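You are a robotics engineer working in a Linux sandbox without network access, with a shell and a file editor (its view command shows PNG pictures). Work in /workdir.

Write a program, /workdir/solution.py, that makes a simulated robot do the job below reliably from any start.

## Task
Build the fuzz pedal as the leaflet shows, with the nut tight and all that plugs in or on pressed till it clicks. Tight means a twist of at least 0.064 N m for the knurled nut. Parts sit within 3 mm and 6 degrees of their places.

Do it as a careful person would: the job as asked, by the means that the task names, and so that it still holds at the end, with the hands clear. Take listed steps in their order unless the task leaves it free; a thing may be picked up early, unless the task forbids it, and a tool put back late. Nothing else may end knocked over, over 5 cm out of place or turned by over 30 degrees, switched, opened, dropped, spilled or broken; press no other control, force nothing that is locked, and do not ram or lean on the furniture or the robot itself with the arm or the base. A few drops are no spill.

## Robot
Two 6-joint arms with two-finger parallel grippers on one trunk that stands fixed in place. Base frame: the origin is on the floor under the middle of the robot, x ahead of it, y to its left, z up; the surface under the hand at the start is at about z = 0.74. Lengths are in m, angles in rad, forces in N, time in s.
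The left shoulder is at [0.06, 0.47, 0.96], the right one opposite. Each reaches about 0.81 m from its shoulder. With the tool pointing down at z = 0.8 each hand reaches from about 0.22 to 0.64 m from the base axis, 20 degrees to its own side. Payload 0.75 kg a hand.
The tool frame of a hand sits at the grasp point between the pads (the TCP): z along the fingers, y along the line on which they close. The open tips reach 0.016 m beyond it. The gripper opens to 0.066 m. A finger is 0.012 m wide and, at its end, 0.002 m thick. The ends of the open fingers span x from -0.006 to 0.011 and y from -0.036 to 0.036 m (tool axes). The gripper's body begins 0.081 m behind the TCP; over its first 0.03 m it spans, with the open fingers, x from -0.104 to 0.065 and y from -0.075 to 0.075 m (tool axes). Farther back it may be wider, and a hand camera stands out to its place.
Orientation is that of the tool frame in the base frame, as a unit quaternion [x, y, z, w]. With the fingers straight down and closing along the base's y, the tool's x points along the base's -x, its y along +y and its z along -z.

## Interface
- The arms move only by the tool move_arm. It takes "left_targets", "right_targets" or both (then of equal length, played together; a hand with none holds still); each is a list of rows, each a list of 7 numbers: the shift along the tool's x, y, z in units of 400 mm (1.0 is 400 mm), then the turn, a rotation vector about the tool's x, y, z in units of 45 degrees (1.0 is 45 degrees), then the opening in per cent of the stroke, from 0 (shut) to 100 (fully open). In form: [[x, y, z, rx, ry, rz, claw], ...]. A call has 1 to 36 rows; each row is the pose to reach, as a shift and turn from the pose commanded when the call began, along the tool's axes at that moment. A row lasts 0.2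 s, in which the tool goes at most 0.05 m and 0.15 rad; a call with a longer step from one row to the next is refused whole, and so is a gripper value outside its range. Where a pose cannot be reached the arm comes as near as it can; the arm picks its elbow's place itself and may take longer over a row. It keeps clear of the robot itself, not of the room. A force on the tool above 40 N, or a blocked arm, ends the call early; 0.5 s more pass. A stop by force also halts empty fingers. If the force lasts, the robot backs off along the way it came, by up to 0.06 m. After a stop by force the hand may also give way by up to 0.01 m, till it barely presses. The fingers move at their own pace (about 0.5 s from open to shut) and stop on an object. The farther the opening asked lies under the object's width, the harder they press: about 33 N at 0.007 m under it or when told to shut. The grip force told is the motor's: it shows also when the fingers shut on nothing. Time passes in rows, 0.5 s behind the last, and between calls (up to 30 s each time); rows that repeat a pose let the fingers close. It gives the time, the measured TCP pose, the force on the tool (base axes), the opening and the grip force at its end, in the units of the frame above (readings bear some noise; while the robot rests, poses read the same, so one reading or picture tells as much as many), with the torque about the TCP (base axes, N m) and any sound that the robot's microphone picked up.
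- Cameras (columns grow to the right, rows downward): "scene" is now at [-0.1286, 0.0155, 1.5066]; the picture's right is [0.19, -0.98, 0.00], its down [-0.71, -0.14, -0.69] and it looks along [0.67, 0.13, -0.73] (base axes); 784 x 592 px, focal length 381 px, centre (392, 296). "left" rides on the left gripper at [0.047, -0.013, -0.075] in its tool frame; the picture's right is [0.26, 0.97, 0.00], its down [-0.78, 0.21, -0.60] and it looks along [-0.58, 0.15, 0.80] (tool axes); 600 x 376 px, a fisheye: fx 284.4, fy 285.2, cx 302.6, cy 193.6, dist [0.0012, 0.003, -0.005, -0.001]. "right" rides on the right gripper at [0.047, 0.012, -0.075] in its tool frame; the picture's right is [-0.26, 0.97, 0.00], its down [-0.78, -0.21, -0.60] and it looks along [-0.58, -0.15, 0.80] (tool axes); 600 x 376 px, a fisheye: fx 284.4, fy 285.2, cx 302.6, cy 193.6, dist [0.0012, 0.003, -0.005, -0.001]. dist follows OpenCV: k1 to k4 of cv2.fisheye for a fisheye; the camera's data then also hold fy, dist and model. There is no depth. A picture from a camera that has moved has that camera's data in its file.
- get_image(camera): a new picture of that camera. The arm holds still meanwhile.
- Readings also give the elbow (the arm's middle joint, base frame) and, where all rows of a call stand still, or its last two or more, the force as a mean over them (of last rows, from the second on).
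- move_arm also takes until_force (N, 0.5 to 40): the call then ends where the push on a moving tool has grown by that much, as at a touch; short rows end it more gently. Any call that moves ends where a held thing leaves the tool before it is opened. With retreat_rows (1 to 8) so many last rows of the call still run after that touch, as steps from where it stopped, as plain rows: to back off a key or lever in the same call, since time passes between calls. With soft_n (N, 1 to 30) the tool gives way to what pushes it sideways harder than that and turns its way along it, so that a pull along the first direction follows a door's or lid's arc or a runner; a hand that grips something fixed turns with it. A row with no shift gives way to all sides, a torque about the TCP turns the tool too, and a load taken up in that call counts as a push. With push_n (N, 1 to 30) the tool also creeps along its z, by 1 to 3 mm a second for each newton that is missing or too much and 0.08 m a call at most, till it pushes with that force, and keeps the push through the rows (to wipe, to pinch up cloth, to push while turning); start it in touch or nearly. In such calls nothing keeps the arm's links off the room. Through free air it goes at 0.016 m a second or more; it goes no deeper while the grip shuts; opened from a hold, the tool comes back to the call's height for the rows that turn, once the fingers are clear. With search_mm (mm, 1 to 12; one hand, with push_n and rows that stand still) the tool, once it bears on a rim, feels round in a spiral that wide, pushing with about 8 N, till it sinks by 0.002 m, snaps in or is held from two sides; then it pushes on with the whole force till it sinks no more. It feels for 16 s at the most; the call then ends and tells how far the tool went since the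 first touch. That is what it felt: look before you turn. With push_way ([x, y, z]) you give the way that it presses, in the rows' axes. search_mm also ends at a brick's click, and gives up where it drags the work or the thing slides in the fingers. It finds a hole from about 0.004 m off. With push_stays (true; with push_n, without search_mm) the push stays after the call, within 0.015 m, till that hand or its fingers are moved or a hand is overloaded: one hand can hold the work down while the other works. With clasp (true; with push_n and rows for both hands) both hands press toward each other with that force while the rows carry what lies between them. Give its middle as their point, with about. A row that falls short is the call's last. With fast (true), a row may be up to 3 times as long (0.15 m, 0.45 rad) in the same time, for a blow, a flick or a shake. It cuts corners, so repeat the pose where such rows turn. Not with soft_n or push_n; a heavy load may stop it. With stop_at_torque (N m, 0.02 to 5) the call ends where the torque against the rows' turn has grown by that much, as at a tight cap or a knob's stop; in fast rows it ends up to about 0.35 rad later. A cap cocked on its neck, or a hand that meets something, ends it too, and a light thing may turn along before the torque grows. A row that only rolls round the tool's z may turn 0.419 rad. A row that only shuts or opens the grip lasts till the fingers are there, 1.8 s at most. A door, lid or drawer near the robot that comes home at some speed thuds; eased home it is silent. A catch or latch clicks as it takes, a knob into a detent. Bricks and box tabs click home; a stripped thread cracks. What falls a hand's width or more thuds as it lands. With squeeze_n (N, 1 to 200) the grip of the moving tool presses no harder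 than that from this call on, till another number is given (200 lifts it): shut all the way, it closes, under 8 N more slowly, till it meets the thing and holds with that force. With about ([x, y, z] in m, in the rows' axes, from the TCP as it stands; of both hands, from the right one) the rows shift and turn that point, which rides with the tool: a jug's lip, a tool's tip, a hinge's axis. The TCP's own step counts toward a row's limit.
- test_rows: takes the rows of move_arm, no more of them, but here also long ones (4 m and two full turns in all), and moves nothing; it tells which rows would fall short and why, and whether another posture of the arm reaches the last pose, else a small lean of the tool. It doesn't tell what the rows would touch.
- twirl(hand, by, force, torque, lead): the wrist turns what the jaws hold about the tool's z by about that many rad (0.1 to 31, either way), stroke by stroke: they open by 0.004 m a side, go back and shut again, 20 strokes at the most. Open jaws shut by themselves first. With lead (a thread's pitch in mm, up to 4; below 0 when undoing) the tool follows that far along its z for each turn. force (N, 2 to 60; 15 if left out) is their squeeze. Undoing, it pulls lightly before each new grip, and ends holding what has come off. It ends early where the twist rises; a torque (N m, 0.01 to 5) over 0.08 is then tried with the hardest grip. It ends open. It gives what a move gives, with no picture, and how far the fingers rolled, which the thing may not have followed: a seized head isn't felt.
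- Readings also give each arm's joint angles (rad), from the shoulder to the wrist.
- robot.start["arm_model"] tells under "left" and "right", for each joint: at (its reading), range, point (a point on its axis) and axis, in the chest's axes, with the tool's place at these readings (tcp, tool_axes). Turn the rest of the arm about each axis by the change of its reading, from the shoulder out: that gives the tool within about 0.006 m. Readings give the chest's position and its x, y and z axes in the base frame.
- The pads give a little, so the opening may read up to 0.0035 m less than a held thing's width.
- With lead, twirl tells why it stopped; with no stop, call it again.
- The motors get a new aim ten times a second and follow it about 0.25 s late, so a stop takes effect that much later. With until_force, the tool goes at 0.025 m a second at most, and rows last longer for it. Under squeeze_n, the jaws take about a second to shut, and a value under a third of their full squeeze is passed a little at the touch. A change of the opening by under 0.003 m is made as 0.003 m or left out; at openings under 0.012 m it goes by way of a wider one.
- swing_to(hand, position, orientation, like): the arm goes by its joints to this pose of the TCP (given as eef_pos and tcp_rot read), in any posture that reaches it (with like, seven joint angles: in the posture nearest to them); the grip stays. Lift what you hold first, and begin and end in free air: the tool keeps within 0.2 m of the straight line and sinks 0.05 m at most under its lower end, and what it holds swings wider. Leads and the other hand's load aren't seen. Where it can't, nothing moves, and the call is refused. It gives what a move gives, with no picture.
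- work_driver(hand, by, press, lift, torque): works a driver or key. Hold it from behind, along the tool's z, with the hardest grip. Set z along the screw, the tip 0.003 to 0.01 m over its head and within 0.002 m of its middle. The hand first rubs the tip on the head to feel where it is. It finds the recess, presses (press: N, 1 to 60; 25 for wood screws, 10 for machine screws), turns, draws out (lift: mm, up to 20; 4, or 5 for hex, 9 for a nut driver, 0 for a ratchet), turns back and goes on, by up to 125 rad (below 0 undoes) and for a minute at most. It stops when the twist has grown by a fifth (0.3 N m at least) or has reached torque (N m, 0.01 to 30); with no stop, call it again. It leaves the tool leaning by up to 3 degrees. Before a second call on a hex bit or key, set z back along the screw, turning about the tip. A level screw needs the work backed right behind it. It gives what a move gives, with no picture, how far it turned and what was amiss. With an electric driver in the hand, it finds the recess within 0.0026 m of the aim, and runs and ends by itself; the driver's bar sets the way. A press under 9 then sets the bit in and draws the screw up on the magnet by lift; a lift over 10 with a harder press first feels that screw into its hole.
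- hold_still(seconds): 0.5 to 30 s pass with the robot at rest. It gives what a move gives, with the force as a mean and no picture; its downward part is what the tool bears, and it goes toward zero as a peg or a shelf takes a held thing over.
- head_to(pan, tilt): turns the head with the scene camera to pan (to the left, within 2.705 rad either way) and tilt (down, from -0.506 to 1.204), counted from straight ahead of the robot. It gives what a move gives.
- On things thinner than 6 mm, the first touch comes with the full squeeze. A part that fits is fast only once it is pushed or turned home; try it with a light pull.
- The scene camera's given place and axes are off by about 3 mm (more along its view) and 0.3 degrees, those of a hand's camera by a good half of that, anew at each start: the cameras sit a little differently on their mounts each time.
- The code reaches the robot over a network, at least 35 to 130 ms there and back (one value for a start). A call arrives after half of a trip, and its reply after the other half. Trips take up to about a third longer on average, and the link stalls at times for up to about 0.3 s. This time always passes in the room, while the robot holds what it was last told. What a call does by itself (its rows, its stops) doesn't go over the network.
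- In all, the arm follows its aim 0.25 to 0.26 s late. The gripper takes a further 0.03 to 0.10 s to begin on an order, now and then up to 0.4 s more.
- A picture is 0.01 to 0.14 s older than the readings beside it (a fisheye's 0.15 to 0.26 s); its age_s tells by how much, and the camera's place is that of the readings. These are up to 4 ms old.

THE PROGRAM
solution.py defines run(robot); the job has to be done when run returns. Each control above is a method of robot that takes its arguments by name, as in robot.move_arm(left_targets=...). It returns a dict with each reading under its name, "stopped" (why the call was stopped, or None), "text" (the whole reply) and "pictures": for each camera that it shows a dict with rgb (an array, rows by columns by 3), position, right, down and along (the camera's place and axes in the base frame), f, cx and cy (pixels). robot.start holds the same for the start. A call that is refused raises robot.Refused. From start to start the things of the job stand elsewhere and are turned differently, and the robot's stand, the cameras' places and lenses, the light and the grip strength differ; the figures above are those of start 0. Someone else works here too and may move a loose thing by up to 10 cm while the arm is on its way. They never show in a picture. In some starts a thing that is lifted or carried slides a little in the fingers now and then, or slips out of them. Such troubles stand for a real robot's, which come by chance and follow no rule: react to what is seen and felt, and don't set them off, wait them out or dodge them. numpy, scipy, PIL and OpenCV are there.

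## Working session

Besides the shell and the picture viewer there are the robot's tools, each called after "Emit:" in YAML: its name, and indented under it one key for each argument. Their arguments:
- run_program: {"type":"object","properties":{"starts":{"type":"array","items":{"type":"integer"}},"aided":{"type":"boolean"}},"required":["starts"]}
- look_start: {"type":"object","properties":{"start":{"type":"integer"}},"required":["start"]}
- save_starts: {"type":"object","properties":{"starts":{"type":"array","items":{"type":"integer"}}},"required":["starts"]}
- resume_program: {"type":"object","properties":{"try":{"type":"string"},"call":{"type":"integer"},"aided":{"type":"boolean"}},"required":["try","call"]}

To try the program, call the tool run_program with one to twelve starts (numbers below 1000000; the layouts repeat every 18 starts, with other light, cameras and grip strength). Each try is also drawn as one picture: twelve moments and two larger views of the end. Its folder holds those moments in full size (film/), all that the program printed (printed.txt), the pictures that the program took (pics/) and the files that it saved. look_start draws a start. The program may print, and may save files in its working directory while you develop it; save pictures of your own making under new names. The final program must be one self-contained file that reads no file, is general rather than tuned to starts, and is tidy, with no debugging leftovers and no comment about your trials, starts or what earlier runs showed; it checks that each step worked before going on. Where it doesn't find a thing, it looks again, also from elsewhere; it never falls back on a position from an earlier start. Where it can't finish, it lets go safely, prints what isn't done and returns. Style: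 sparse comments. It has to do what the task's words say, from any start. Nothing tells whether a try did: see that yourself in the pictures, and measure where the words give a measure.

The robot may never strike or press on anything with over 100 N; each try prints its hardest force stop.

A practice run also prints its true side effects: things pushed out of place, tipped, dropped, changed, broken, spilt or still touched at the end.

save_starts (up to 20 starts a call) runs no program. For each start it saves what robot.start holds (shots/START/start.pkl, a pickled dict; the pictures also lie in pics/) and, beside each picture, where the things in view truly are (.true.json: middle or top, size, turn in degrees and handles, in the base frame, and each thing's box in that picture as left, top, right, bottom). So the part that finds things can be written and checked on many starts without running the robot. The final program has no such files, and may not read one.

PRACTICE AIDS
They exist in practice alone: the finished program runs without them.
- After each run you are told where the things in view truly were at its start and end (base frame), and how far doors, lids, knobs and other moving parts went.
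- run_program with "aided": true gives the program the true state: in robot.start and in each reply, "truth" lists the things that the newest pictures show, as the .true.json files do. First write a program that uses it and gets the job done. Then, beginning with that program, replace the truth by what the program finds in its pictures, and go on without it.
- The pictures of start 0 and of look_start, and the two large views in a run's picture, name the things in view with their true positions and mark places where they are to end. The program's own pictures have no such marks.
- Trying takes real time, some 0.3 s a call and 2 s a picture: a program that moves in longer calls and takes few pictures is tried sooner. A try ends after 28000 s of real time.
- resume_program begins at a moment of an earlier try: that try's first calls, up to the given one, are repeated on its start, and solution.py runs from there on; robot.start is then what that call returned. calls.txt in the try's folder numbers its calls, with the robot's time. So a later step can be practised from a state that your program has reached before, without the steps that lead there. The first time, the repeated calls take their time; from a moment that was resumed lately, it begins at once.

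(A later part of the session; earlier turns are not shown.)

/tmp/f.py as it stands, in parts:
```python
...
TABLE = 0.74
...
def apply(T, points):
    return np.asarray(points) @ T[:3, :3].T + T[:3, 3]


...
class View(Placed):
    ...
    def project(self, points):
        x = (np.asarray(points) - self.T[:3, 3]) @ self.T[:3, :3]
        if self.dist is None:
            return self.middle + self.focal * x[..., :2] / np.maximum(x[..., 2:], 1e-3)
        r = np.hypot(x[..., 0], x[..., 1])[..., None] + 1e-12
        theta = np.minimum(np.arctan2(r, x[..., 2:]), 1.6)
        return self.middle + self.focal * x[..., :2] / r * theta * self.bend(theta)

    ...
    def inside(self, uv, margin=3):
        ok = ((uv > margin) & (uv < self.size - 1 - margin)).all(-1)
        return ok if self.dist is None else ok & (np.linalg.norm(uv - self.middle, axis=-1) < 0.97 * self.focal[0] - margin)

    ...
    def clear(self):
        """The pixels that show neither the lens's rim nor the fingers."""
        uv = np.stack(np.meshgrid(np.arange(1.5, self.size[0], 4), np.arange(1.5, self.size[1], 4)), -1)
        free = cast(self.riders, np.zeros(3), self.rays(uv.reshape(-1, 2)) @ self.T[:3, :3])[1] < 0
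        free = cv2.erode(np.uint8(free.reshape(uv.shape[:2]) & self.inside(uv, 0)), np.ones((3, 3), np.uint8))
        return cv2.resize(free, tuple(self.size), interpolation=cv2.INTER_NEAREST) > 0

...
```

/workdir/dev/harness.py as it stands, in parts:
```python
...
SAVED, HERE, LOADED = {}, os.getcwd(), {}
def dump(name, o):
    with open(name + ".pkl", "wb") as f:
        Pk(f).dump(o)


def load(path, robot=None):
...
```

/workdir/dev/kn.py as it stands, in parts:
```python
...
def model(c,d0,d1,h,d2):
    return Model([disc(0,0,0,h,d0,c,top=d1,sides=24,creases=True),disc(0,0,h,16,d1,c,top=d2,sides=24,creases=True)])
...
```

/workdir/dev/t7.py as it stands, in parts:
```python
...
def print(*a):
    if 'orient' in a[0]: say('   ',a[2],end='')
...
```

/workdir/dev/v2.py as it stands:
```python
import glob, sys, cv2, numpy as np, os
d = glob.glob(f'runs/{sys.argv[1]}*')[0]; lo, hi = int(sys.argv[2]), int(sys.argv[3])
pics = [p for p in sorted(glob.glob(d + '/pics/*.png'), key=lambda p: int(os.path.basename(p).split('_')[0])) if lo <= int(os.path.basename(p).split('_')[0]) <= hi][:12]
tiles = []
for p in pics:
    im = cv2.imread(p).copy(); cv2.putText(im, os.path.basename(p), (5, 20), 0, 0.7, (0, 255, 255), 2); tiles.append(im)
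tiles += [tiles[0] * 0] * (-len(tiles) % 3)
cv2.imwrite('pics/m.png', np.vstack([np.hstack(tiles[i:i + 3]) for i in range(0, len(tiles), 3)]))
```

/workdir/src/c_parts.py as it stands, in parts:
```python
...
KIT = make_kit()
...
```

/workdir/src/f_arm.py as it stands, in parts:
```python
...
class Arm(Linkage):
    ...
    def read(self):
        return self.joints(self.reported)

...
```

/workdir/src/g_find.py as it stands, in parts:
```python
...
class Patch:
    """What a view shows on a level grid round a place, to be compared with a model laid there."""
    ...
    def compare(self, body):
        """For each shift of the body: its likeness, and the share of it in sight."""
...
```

View /workdir/pics/m.png

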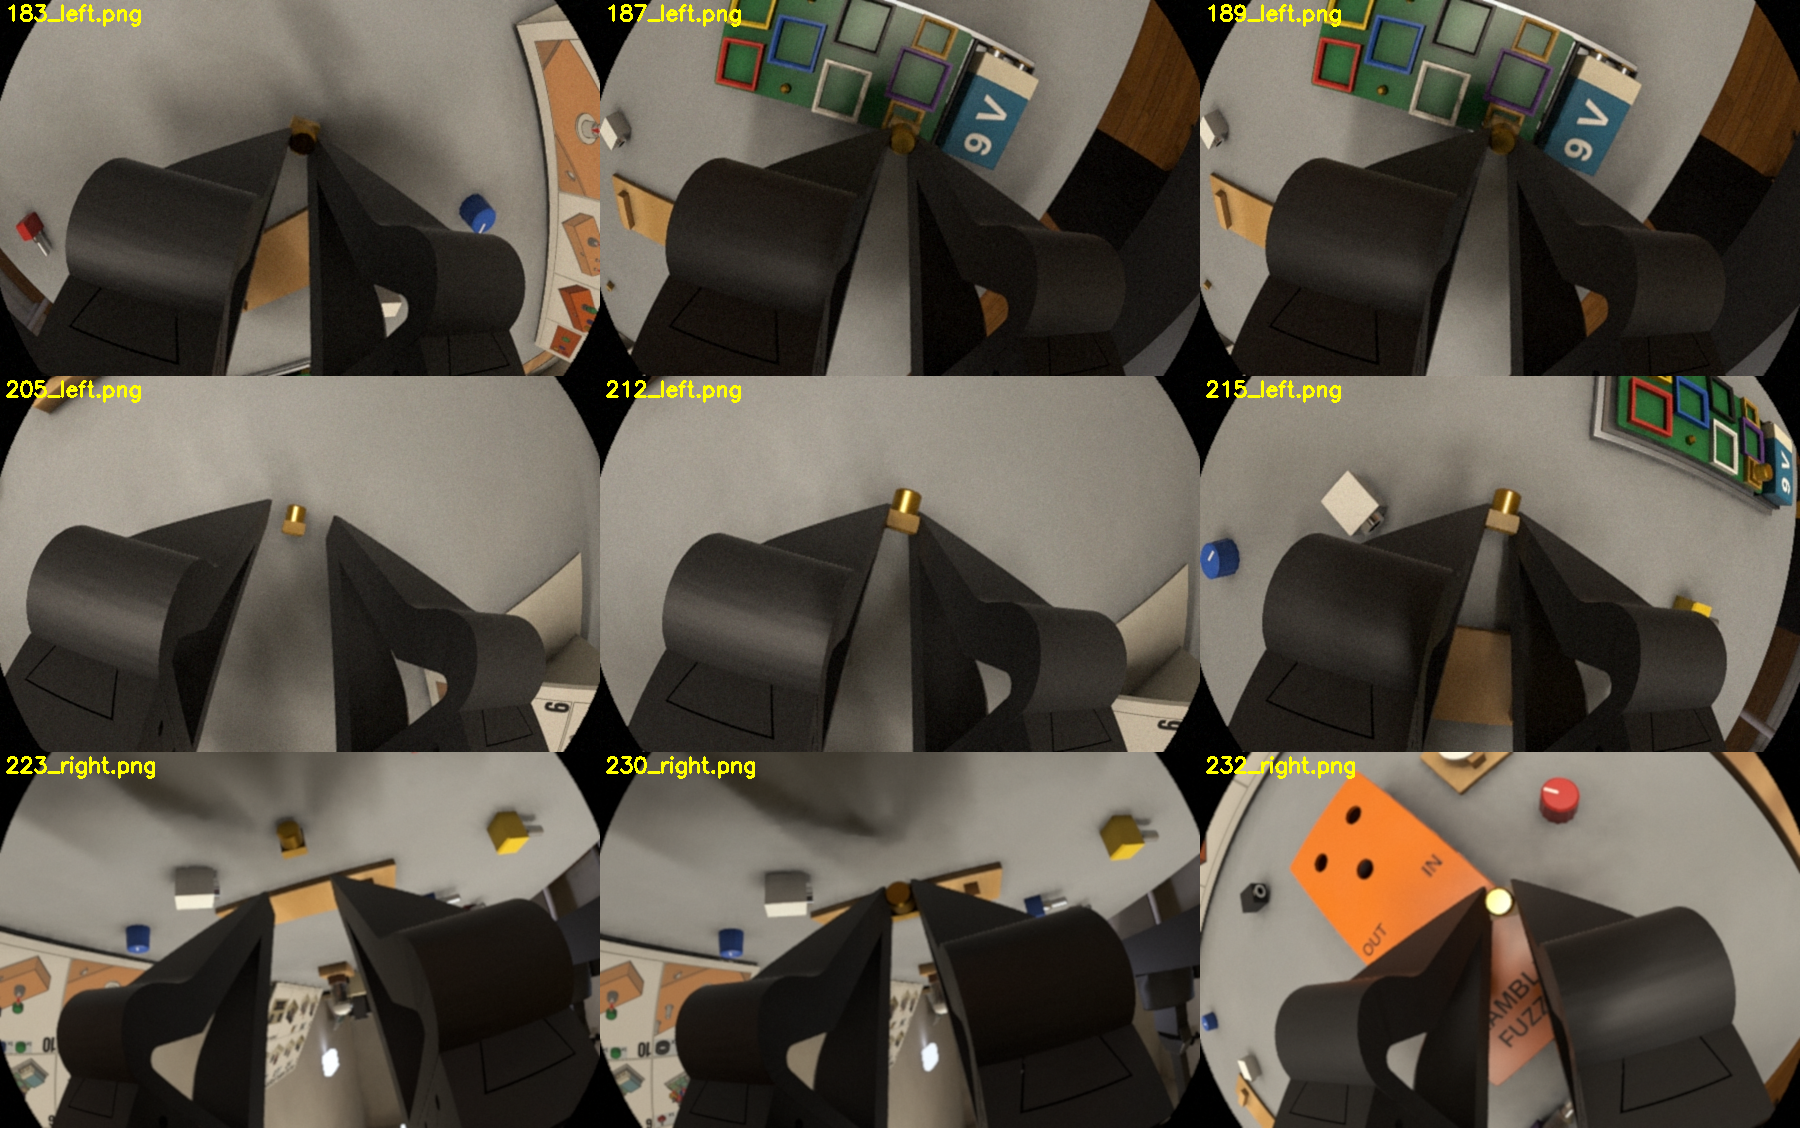

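```bash
cd /workdir && for n in 223 230 232 238 245 256 258; do python3 -c "
import json;d=json.load(open('runs/082_start230/pics/${n}_right.json'));print($n,{k:d[k] for k in ('position','along','down')})"; done; python3 dev/v2.py 082_start230 232 290; python3 - <<'EOF'
import cv2, numpy as np
t=[cv2.resize(cv2.imread(f'/workdir/runs/082_start230/film/{n}.png')[130:330,250:550],None,fx=2,fy=2,interpolation=cv2.INTER_CUBIC) for n in ('00_0s','03_227s','04_352s','05_545s','06_842s','08_1296s')]
cv2.imwrite('/workdir/pics/f.png',np.vstack([np.hstack(t[:3]),np.hstack(t[3:])]))
EOF
```

```text
223 {'position': [0.4417, -0.0647, 0.8173], 'along': [0.281, 0.9387, -0.1998], 'down': [0.2461, 0.1309, 0.9604]}
230 {'position': [0.4418, -0.0581, 0.8077], 'along': [0.2891, 0.9409, -0.1764], 'down': [0.2341, 0.1091, 0.966]}
232 {'position': [0.4201, -0.2258, 0.8724], 'along': [0.0233, 0.2062, -0.9782], 'down': [-0.6571, 0.7406, 0.1405]}
238 {'position': [0.4391, -0.0629, 0.7877], 'along': [0.3002, 0.9343, -0.1921], 'down': [0.249, 0.1176, 0.9613]}
245 {'position': [0.3965, -0.0009, 0.8881], 'along': [0.7308, 0.0443, -0.6812], 'down': [0.6298, -0.4288, 0.6478]}
256 {'position': [0.4386, -0.056, 0.809], 'along': [0.3413, 0.9229, -0.1784], 'down': [0.2386, 0.0986, 0.9661]}
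258 {'position': [0.4181, -0.2134, 0.8716], 'along': [0.1167, 0.1475, -0.9821], 'down': [-0.1495, 0.9803, 0.1295]}
```

View /workdir/pics/m.png

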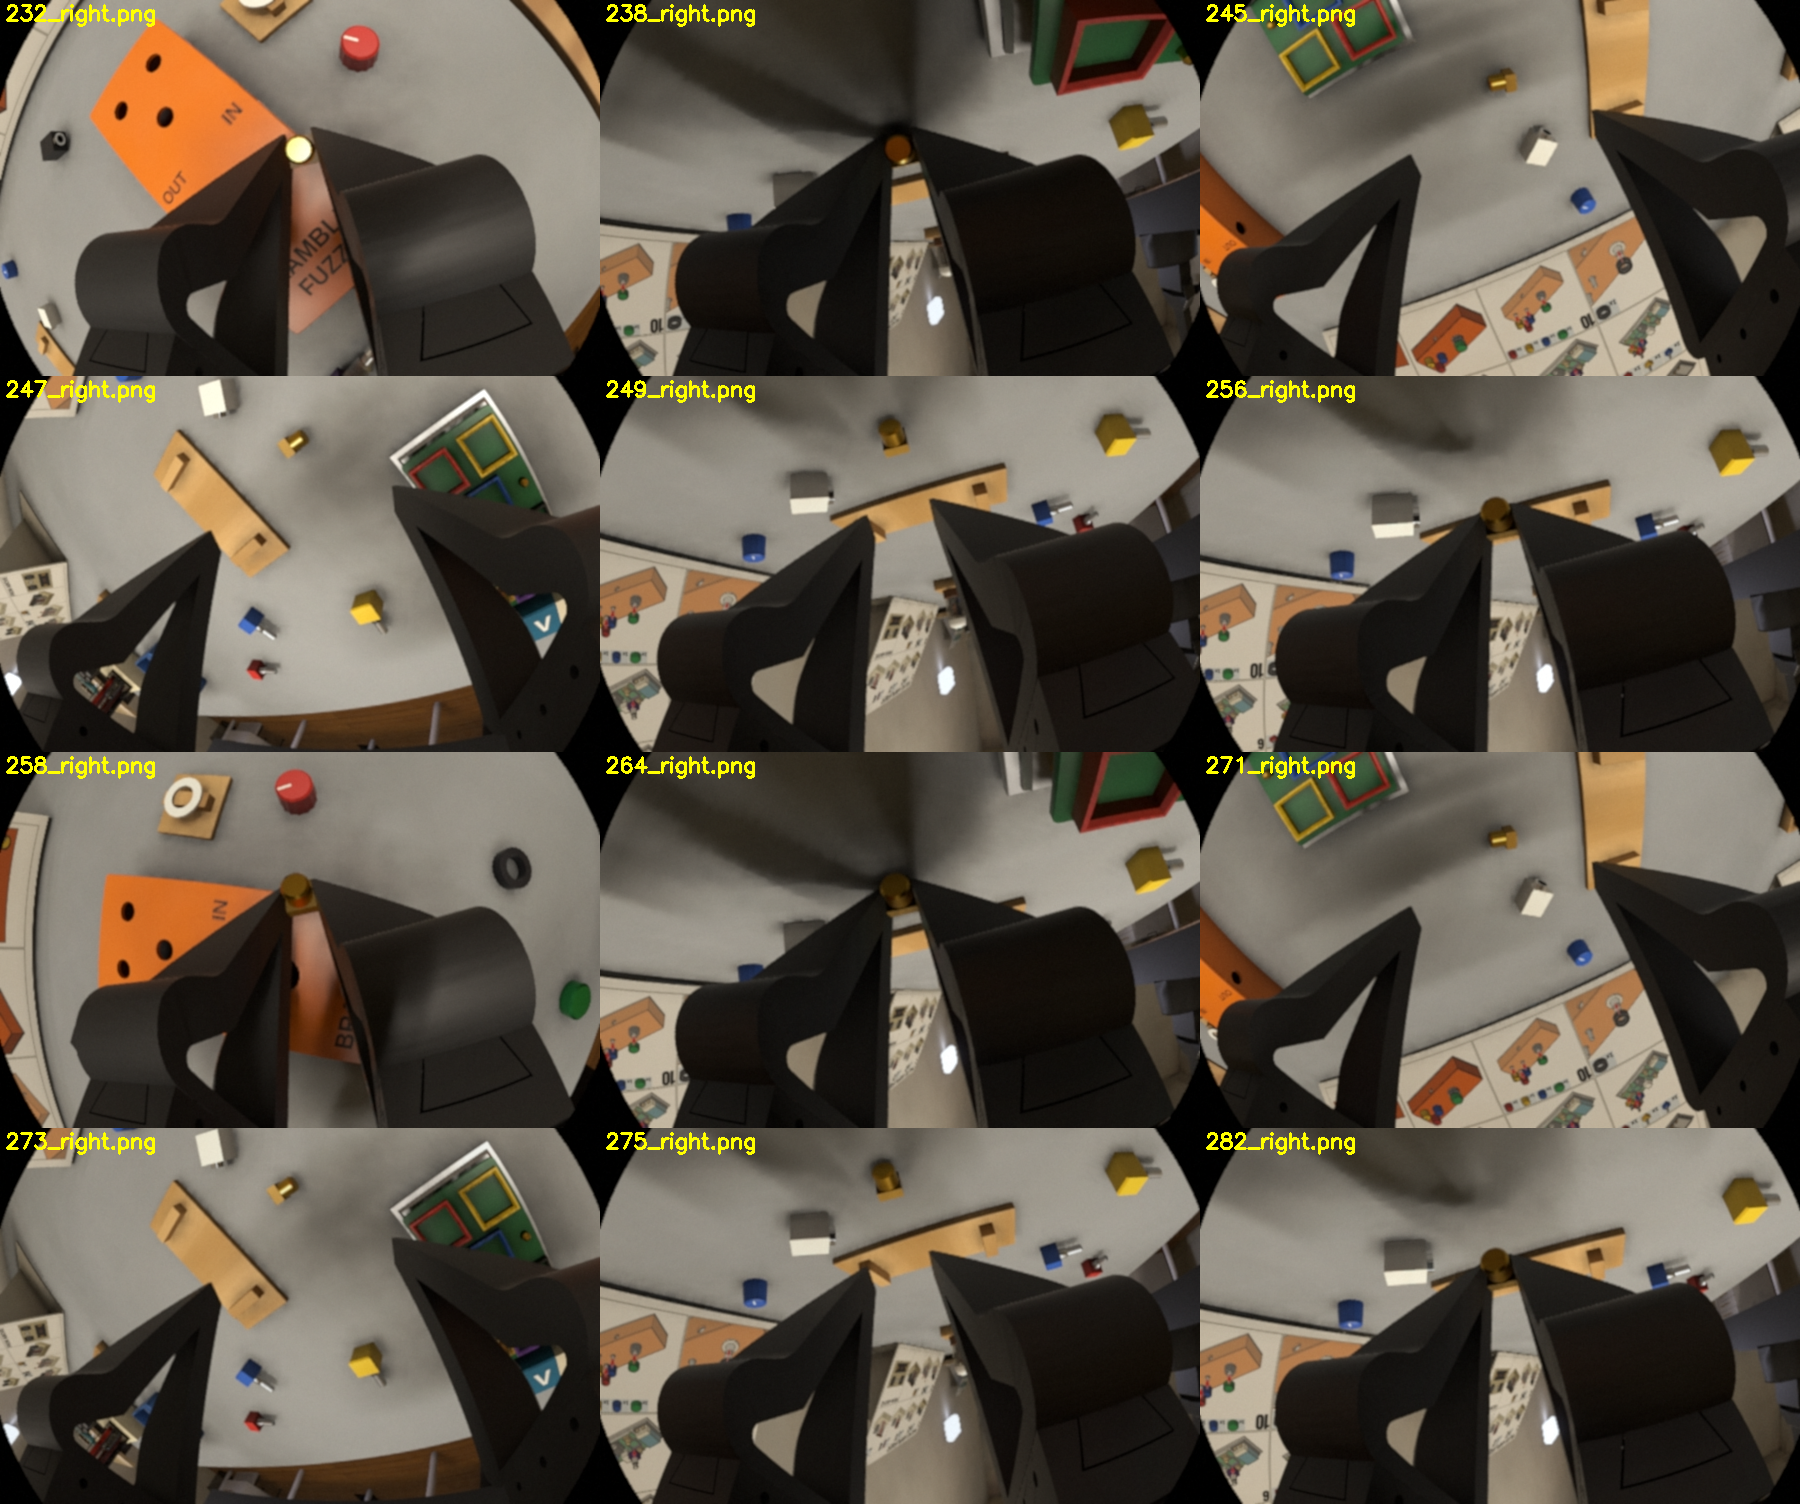

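View /workdir/pics/f.png

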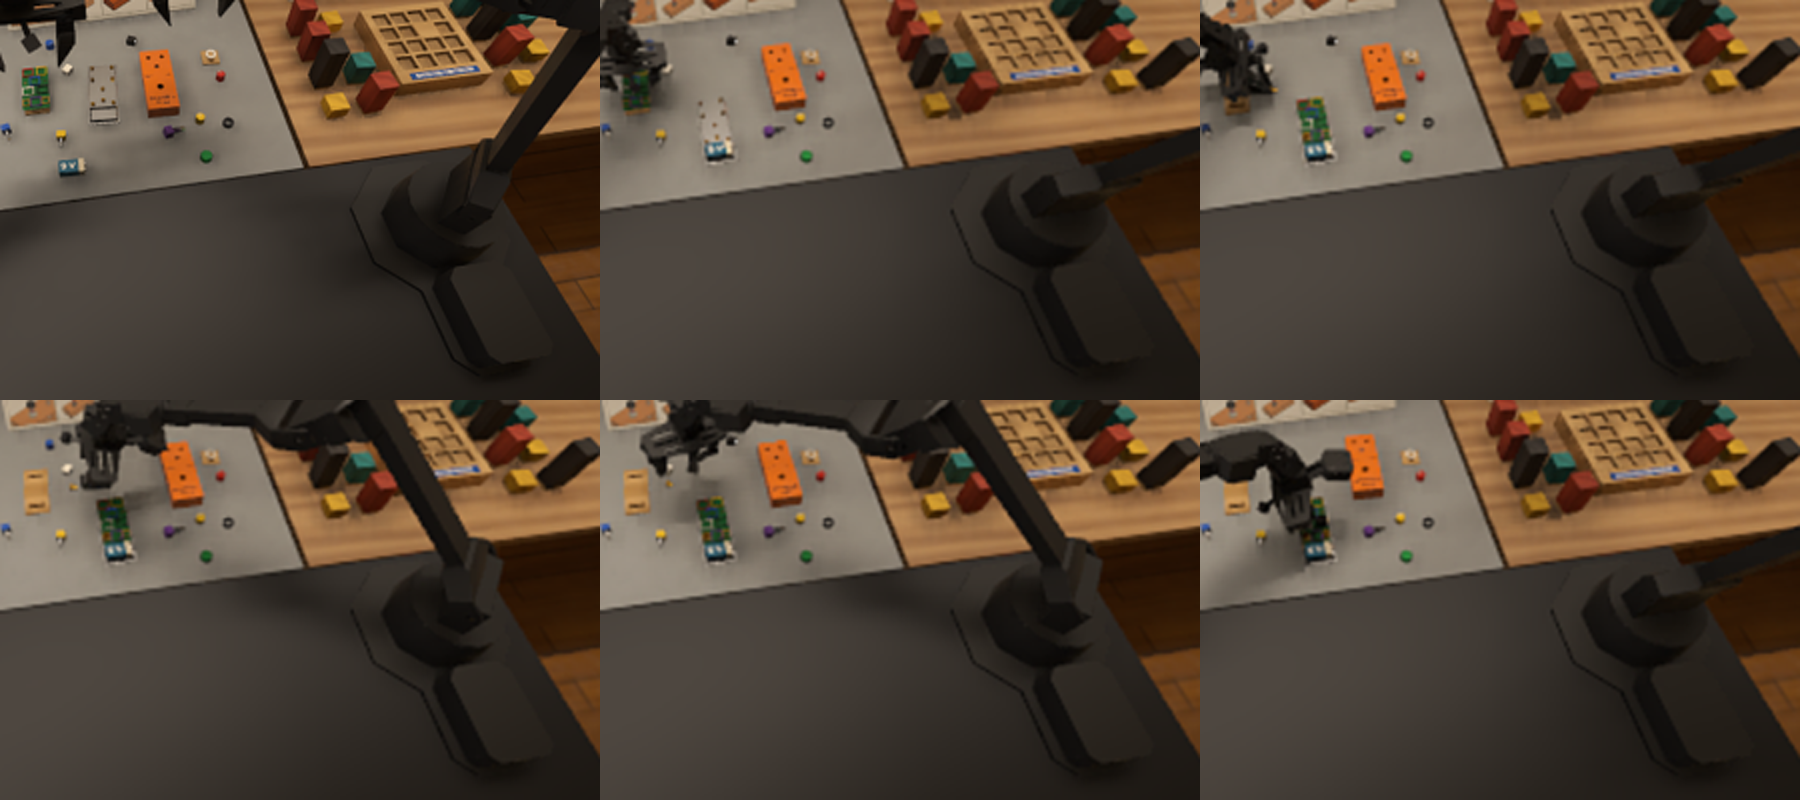

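```bash
cd /workdir && cat > dev/v3.py <<'EOF'
import glob, sys, re
draw = None
exec("".join(open(f).read() for f in sorted(glob.glob('/workdir/src/*.py'))) + open('/workdir/dev/harness.py').read())
rows = []
for d in sorted(glob.glob(f'/workdir/runs/{sys.argv[1]}*')):
    log = open(d + '/log.txt').read()
    ks = [(int(k), tag) for k, tag in re.findall(r"note (\d+) (locate)", log)]
    t = time.time()
    for k, tag in ks:
        LOADED.clear(); SAVED.clear()
        tag, view, bodies, scene, score = load(f'{d}/note{k}.pkl')
        for b in scene:
            if b.name not in KIT or b.name == 'base': continue
            place = apply(b.T, b.model.centres[0])
            dist = np.linalg.norm(place - view.T[:3, 3])
            if dist > 0.3 or not view.inside(view.project(place)): continue
            others = [o for o in scene + bodies if o is not b]
            try:
                alike, shown = Patch(view, b.model, KIT[b.name].key, place, 0.008, others).compare(b)
            except Exception as e:
                print('err', d, k, b.name, e); continue
            c = shown.shape[0] // 2
            rows.append((d[-3:], k, b.name, dist, (view.T[2, 3] - TABLE) / dist, shown[c, c], (alike / (shown + 0.1)).max(), shown.min()))
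    print(d[-12:], len(ks), round(time.time() - t), re.findall(r"the (\w+(?: \w+)?) is not where it was", log))
pickle.dump(rows, open(f'/workdir/cache/notice_{sys.argv[1]}.pkl', 'wb'))
EOF
(timeout 560 python3 dev/v3.py 080 > cache/o1.txt 2>&1 &) ; timeout 560 python3 dev/v3.py 075; sleep 5; cat cache/o1.txt
```

```text
075_start174 32 2 []
075_start175 27 2 []
075_start176 28 2 []
075_start177 31 2 ['transistor 2']
075_start178 31 2 []
075_start179 28 2 []
075_start180 32 2 ['yellow pot', 'red knob']
075_start181 28 1 ['pedal']
075_start182 29 1 []
075_start183 26 1 []
075_start184 29 2 ['base']
075_start185 31 2 ['switch']
080_start186 38 2 ['battery']
080_start187 34 2 ['transistor 2']
080_start188 27 1 []
080_start189 31 2 ['transistor 2', 'switch', 'pedal', 'pedal']
080_start190 32 3 ['transistor 1']
080_start191 36 2 []
080_start192 34 2 ['blue knob']
080_start193 26 1 []
080_start194 27 1 ['pedal']
080_start195 31 2 []
080_start196 33 2 ['battery', 'red pot']
080_start197 26 1 ['switch']
```

```bash
cd /workdir && cat > dev/v4.py <<'EOF'
import pickle, numpy as np, collections
rows = pickle.load(open('cache/notice_080.pkl','rb')) + pickle.load(open('cache/notice_075.pkl','rb'))
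print(len(rows))
ok = [r for r in rows if r[5] > 0.85 and r[4] > 0.4]
print(len(ok))
by = collections.defaultdict(list)
for r in ok: by[r[2]].append(r[6])
for n, v in sorted(by.items()): print(f"{n:14s}", len(v), np.round(np.percentile(v, [0, 1, 2, 5, 10, 25, 50, 90]), 2))
low = collections.defaultdict(list)
for r in ok:
    if r[6] < 0.1: low[r[0], r[2]].append((r[1], round(r[3], 2), round(float(r[6]), 2)))
for k, v in sorted(low.items()): print(k, [(a, float(b), c) for a, b, c in v], 'of', sum(1 for r in ok if (r[0], r[2]) == k))
EOF
python3 dev/v4.py
```

```text
1640
539
battery        2 [0.56 0.56 0.56 0.56 0.56 0.57 0.58 0.61]
black jack     29 [0.35 0.36 0.37 0.51 0.7  0.74 0.79 0.87]
blue knob      69 [0.6  0.63 0.64 0.67 0.7  0.74 0.77 0.82]
blue pot       37 [0.38 0.39 0.39 0.41 0.46 0.52 0.58 0.68]
cap            34 [0.01 0.04 0.07 0.21 0.3  0.34 0.44 0.74]
cover          3 [0.8  0.8  0.8  0.81 0.81 0.82 0.85 0.85]
nut            44 [0.2  0.23 0.26 0.37 0.51 0.66 0.69 0.71]
red knob       63 [0.81 0.82 0.82 0.82 0.84 0.86 0.87 0.89]
red pot        44 [0.56 0.56 0.57 0.57 0.58 0.62 0.69 0.77]
switch         29 [-0.74 -0.73 -0.72 -0.46 -0.03  0.33  0.42  0.64]
transistor 1   16 [0.63 0.63 0.63 0.63 0.64 0.66 0.71 0.75]
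transistor 2   19 [0.52 0.54 0.55 0.6  0.64 0.69 0.75 0.78]
white jack     41 [0.35 0.39 0.44 0.52 0.54 0.57 0.62 0.68]
yellow knob    57 [0.53 0.63 0.7  0.73 0.79 0.81 0.84 0.87]
yellow pot     52 [0.39 0.44 0.49 0.51 0.54 0.59 0.65 0.75]
('174', 'cap') [(129, 0.22, 0.01)] of 1
('179', 'switch') [(22, 0.16, -0.11)] of 2
('185', 'switch') [(21, 0.17, -0.7), (80, 0.17, -0.74)] of 3
('191', 'switch') [(66, 0.15, -0.01)] of 3
```

```bash
cd /workdir; cmp solution.py dev/final_v2.py && echo same; diff -rq src src_bak12 && echo srcsame; wc -l src/*.py solution.py; ls dev
```

```text
same
srcsame
   114 src/a_geom.py
   175 src/b_model.py
   189 src/c_parts.py
   198 src/d_vision.py
   101 src/e_fit.py
   254 src/f_arm.py
   416 src/g_find.py
   112 src/h_plan.py
   310 src/i_moves.py
   713 src/j_job.py
  2532 solution.py
  5114 total
L.py
L2.py
at.py
ba.py
bl.npy
bl.py
bl2.py
bm.py
build.sh
cal.py
cal0.pkl
cal1.pkl
cal2.py
cam.py
cover.py
d1.py
d2.py
d3.py
d4.py
d5.py
d6.py
dbg1.py
dbg2.py
ds.py
ds2.py
ds3.py
e1.py
e2.py
e3.py
e4.py
e5.py
e6.py
e7.py
en.py
ends.py
exp1.py
film.py
final.py
final_v1.py
final_v2.py
fing.py
fr.py
fr2.py
full.py
h2.py
h3.py
h4.py
harness.py
heights.py
ident.py
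jk.py
k.py
kin.py
kn.py
lay.py
lg.sh
lib.py
mem.py
mkbench.py
n2.py
notes.py
nutlib.py
p1.py
par.sh
pics.py
pl.py
pm.py
pops.py
pops2.py
ptr.py
q.py
q2.py
raw.py
rect.py
rs.sh
sag.py
shape.py
sk.py
sm.py
sol_048.py
st.py
st2.py
stf.py
sub.py
t1.py
t10.py
t11.py
t12.py
t2.py
t3.py
t4.py
t5.py
t6.py
t7.py
t8.py
t9.py
tplan.py
tr.py
ts.py
ts2.py
tsurvey.py
u1.py
u2.py
u3.py
u4.py
v1.py
v2.py
v3.py
v4.py
x1.py
x10.py
x11.py
x12.py
x13.py
x14.py
x2.py
x3.py
x4.py
x5.py
x6.py
x7.py
x8.py
x9.py
xlib.py
yw.py
yw2.py
zoom.py
```

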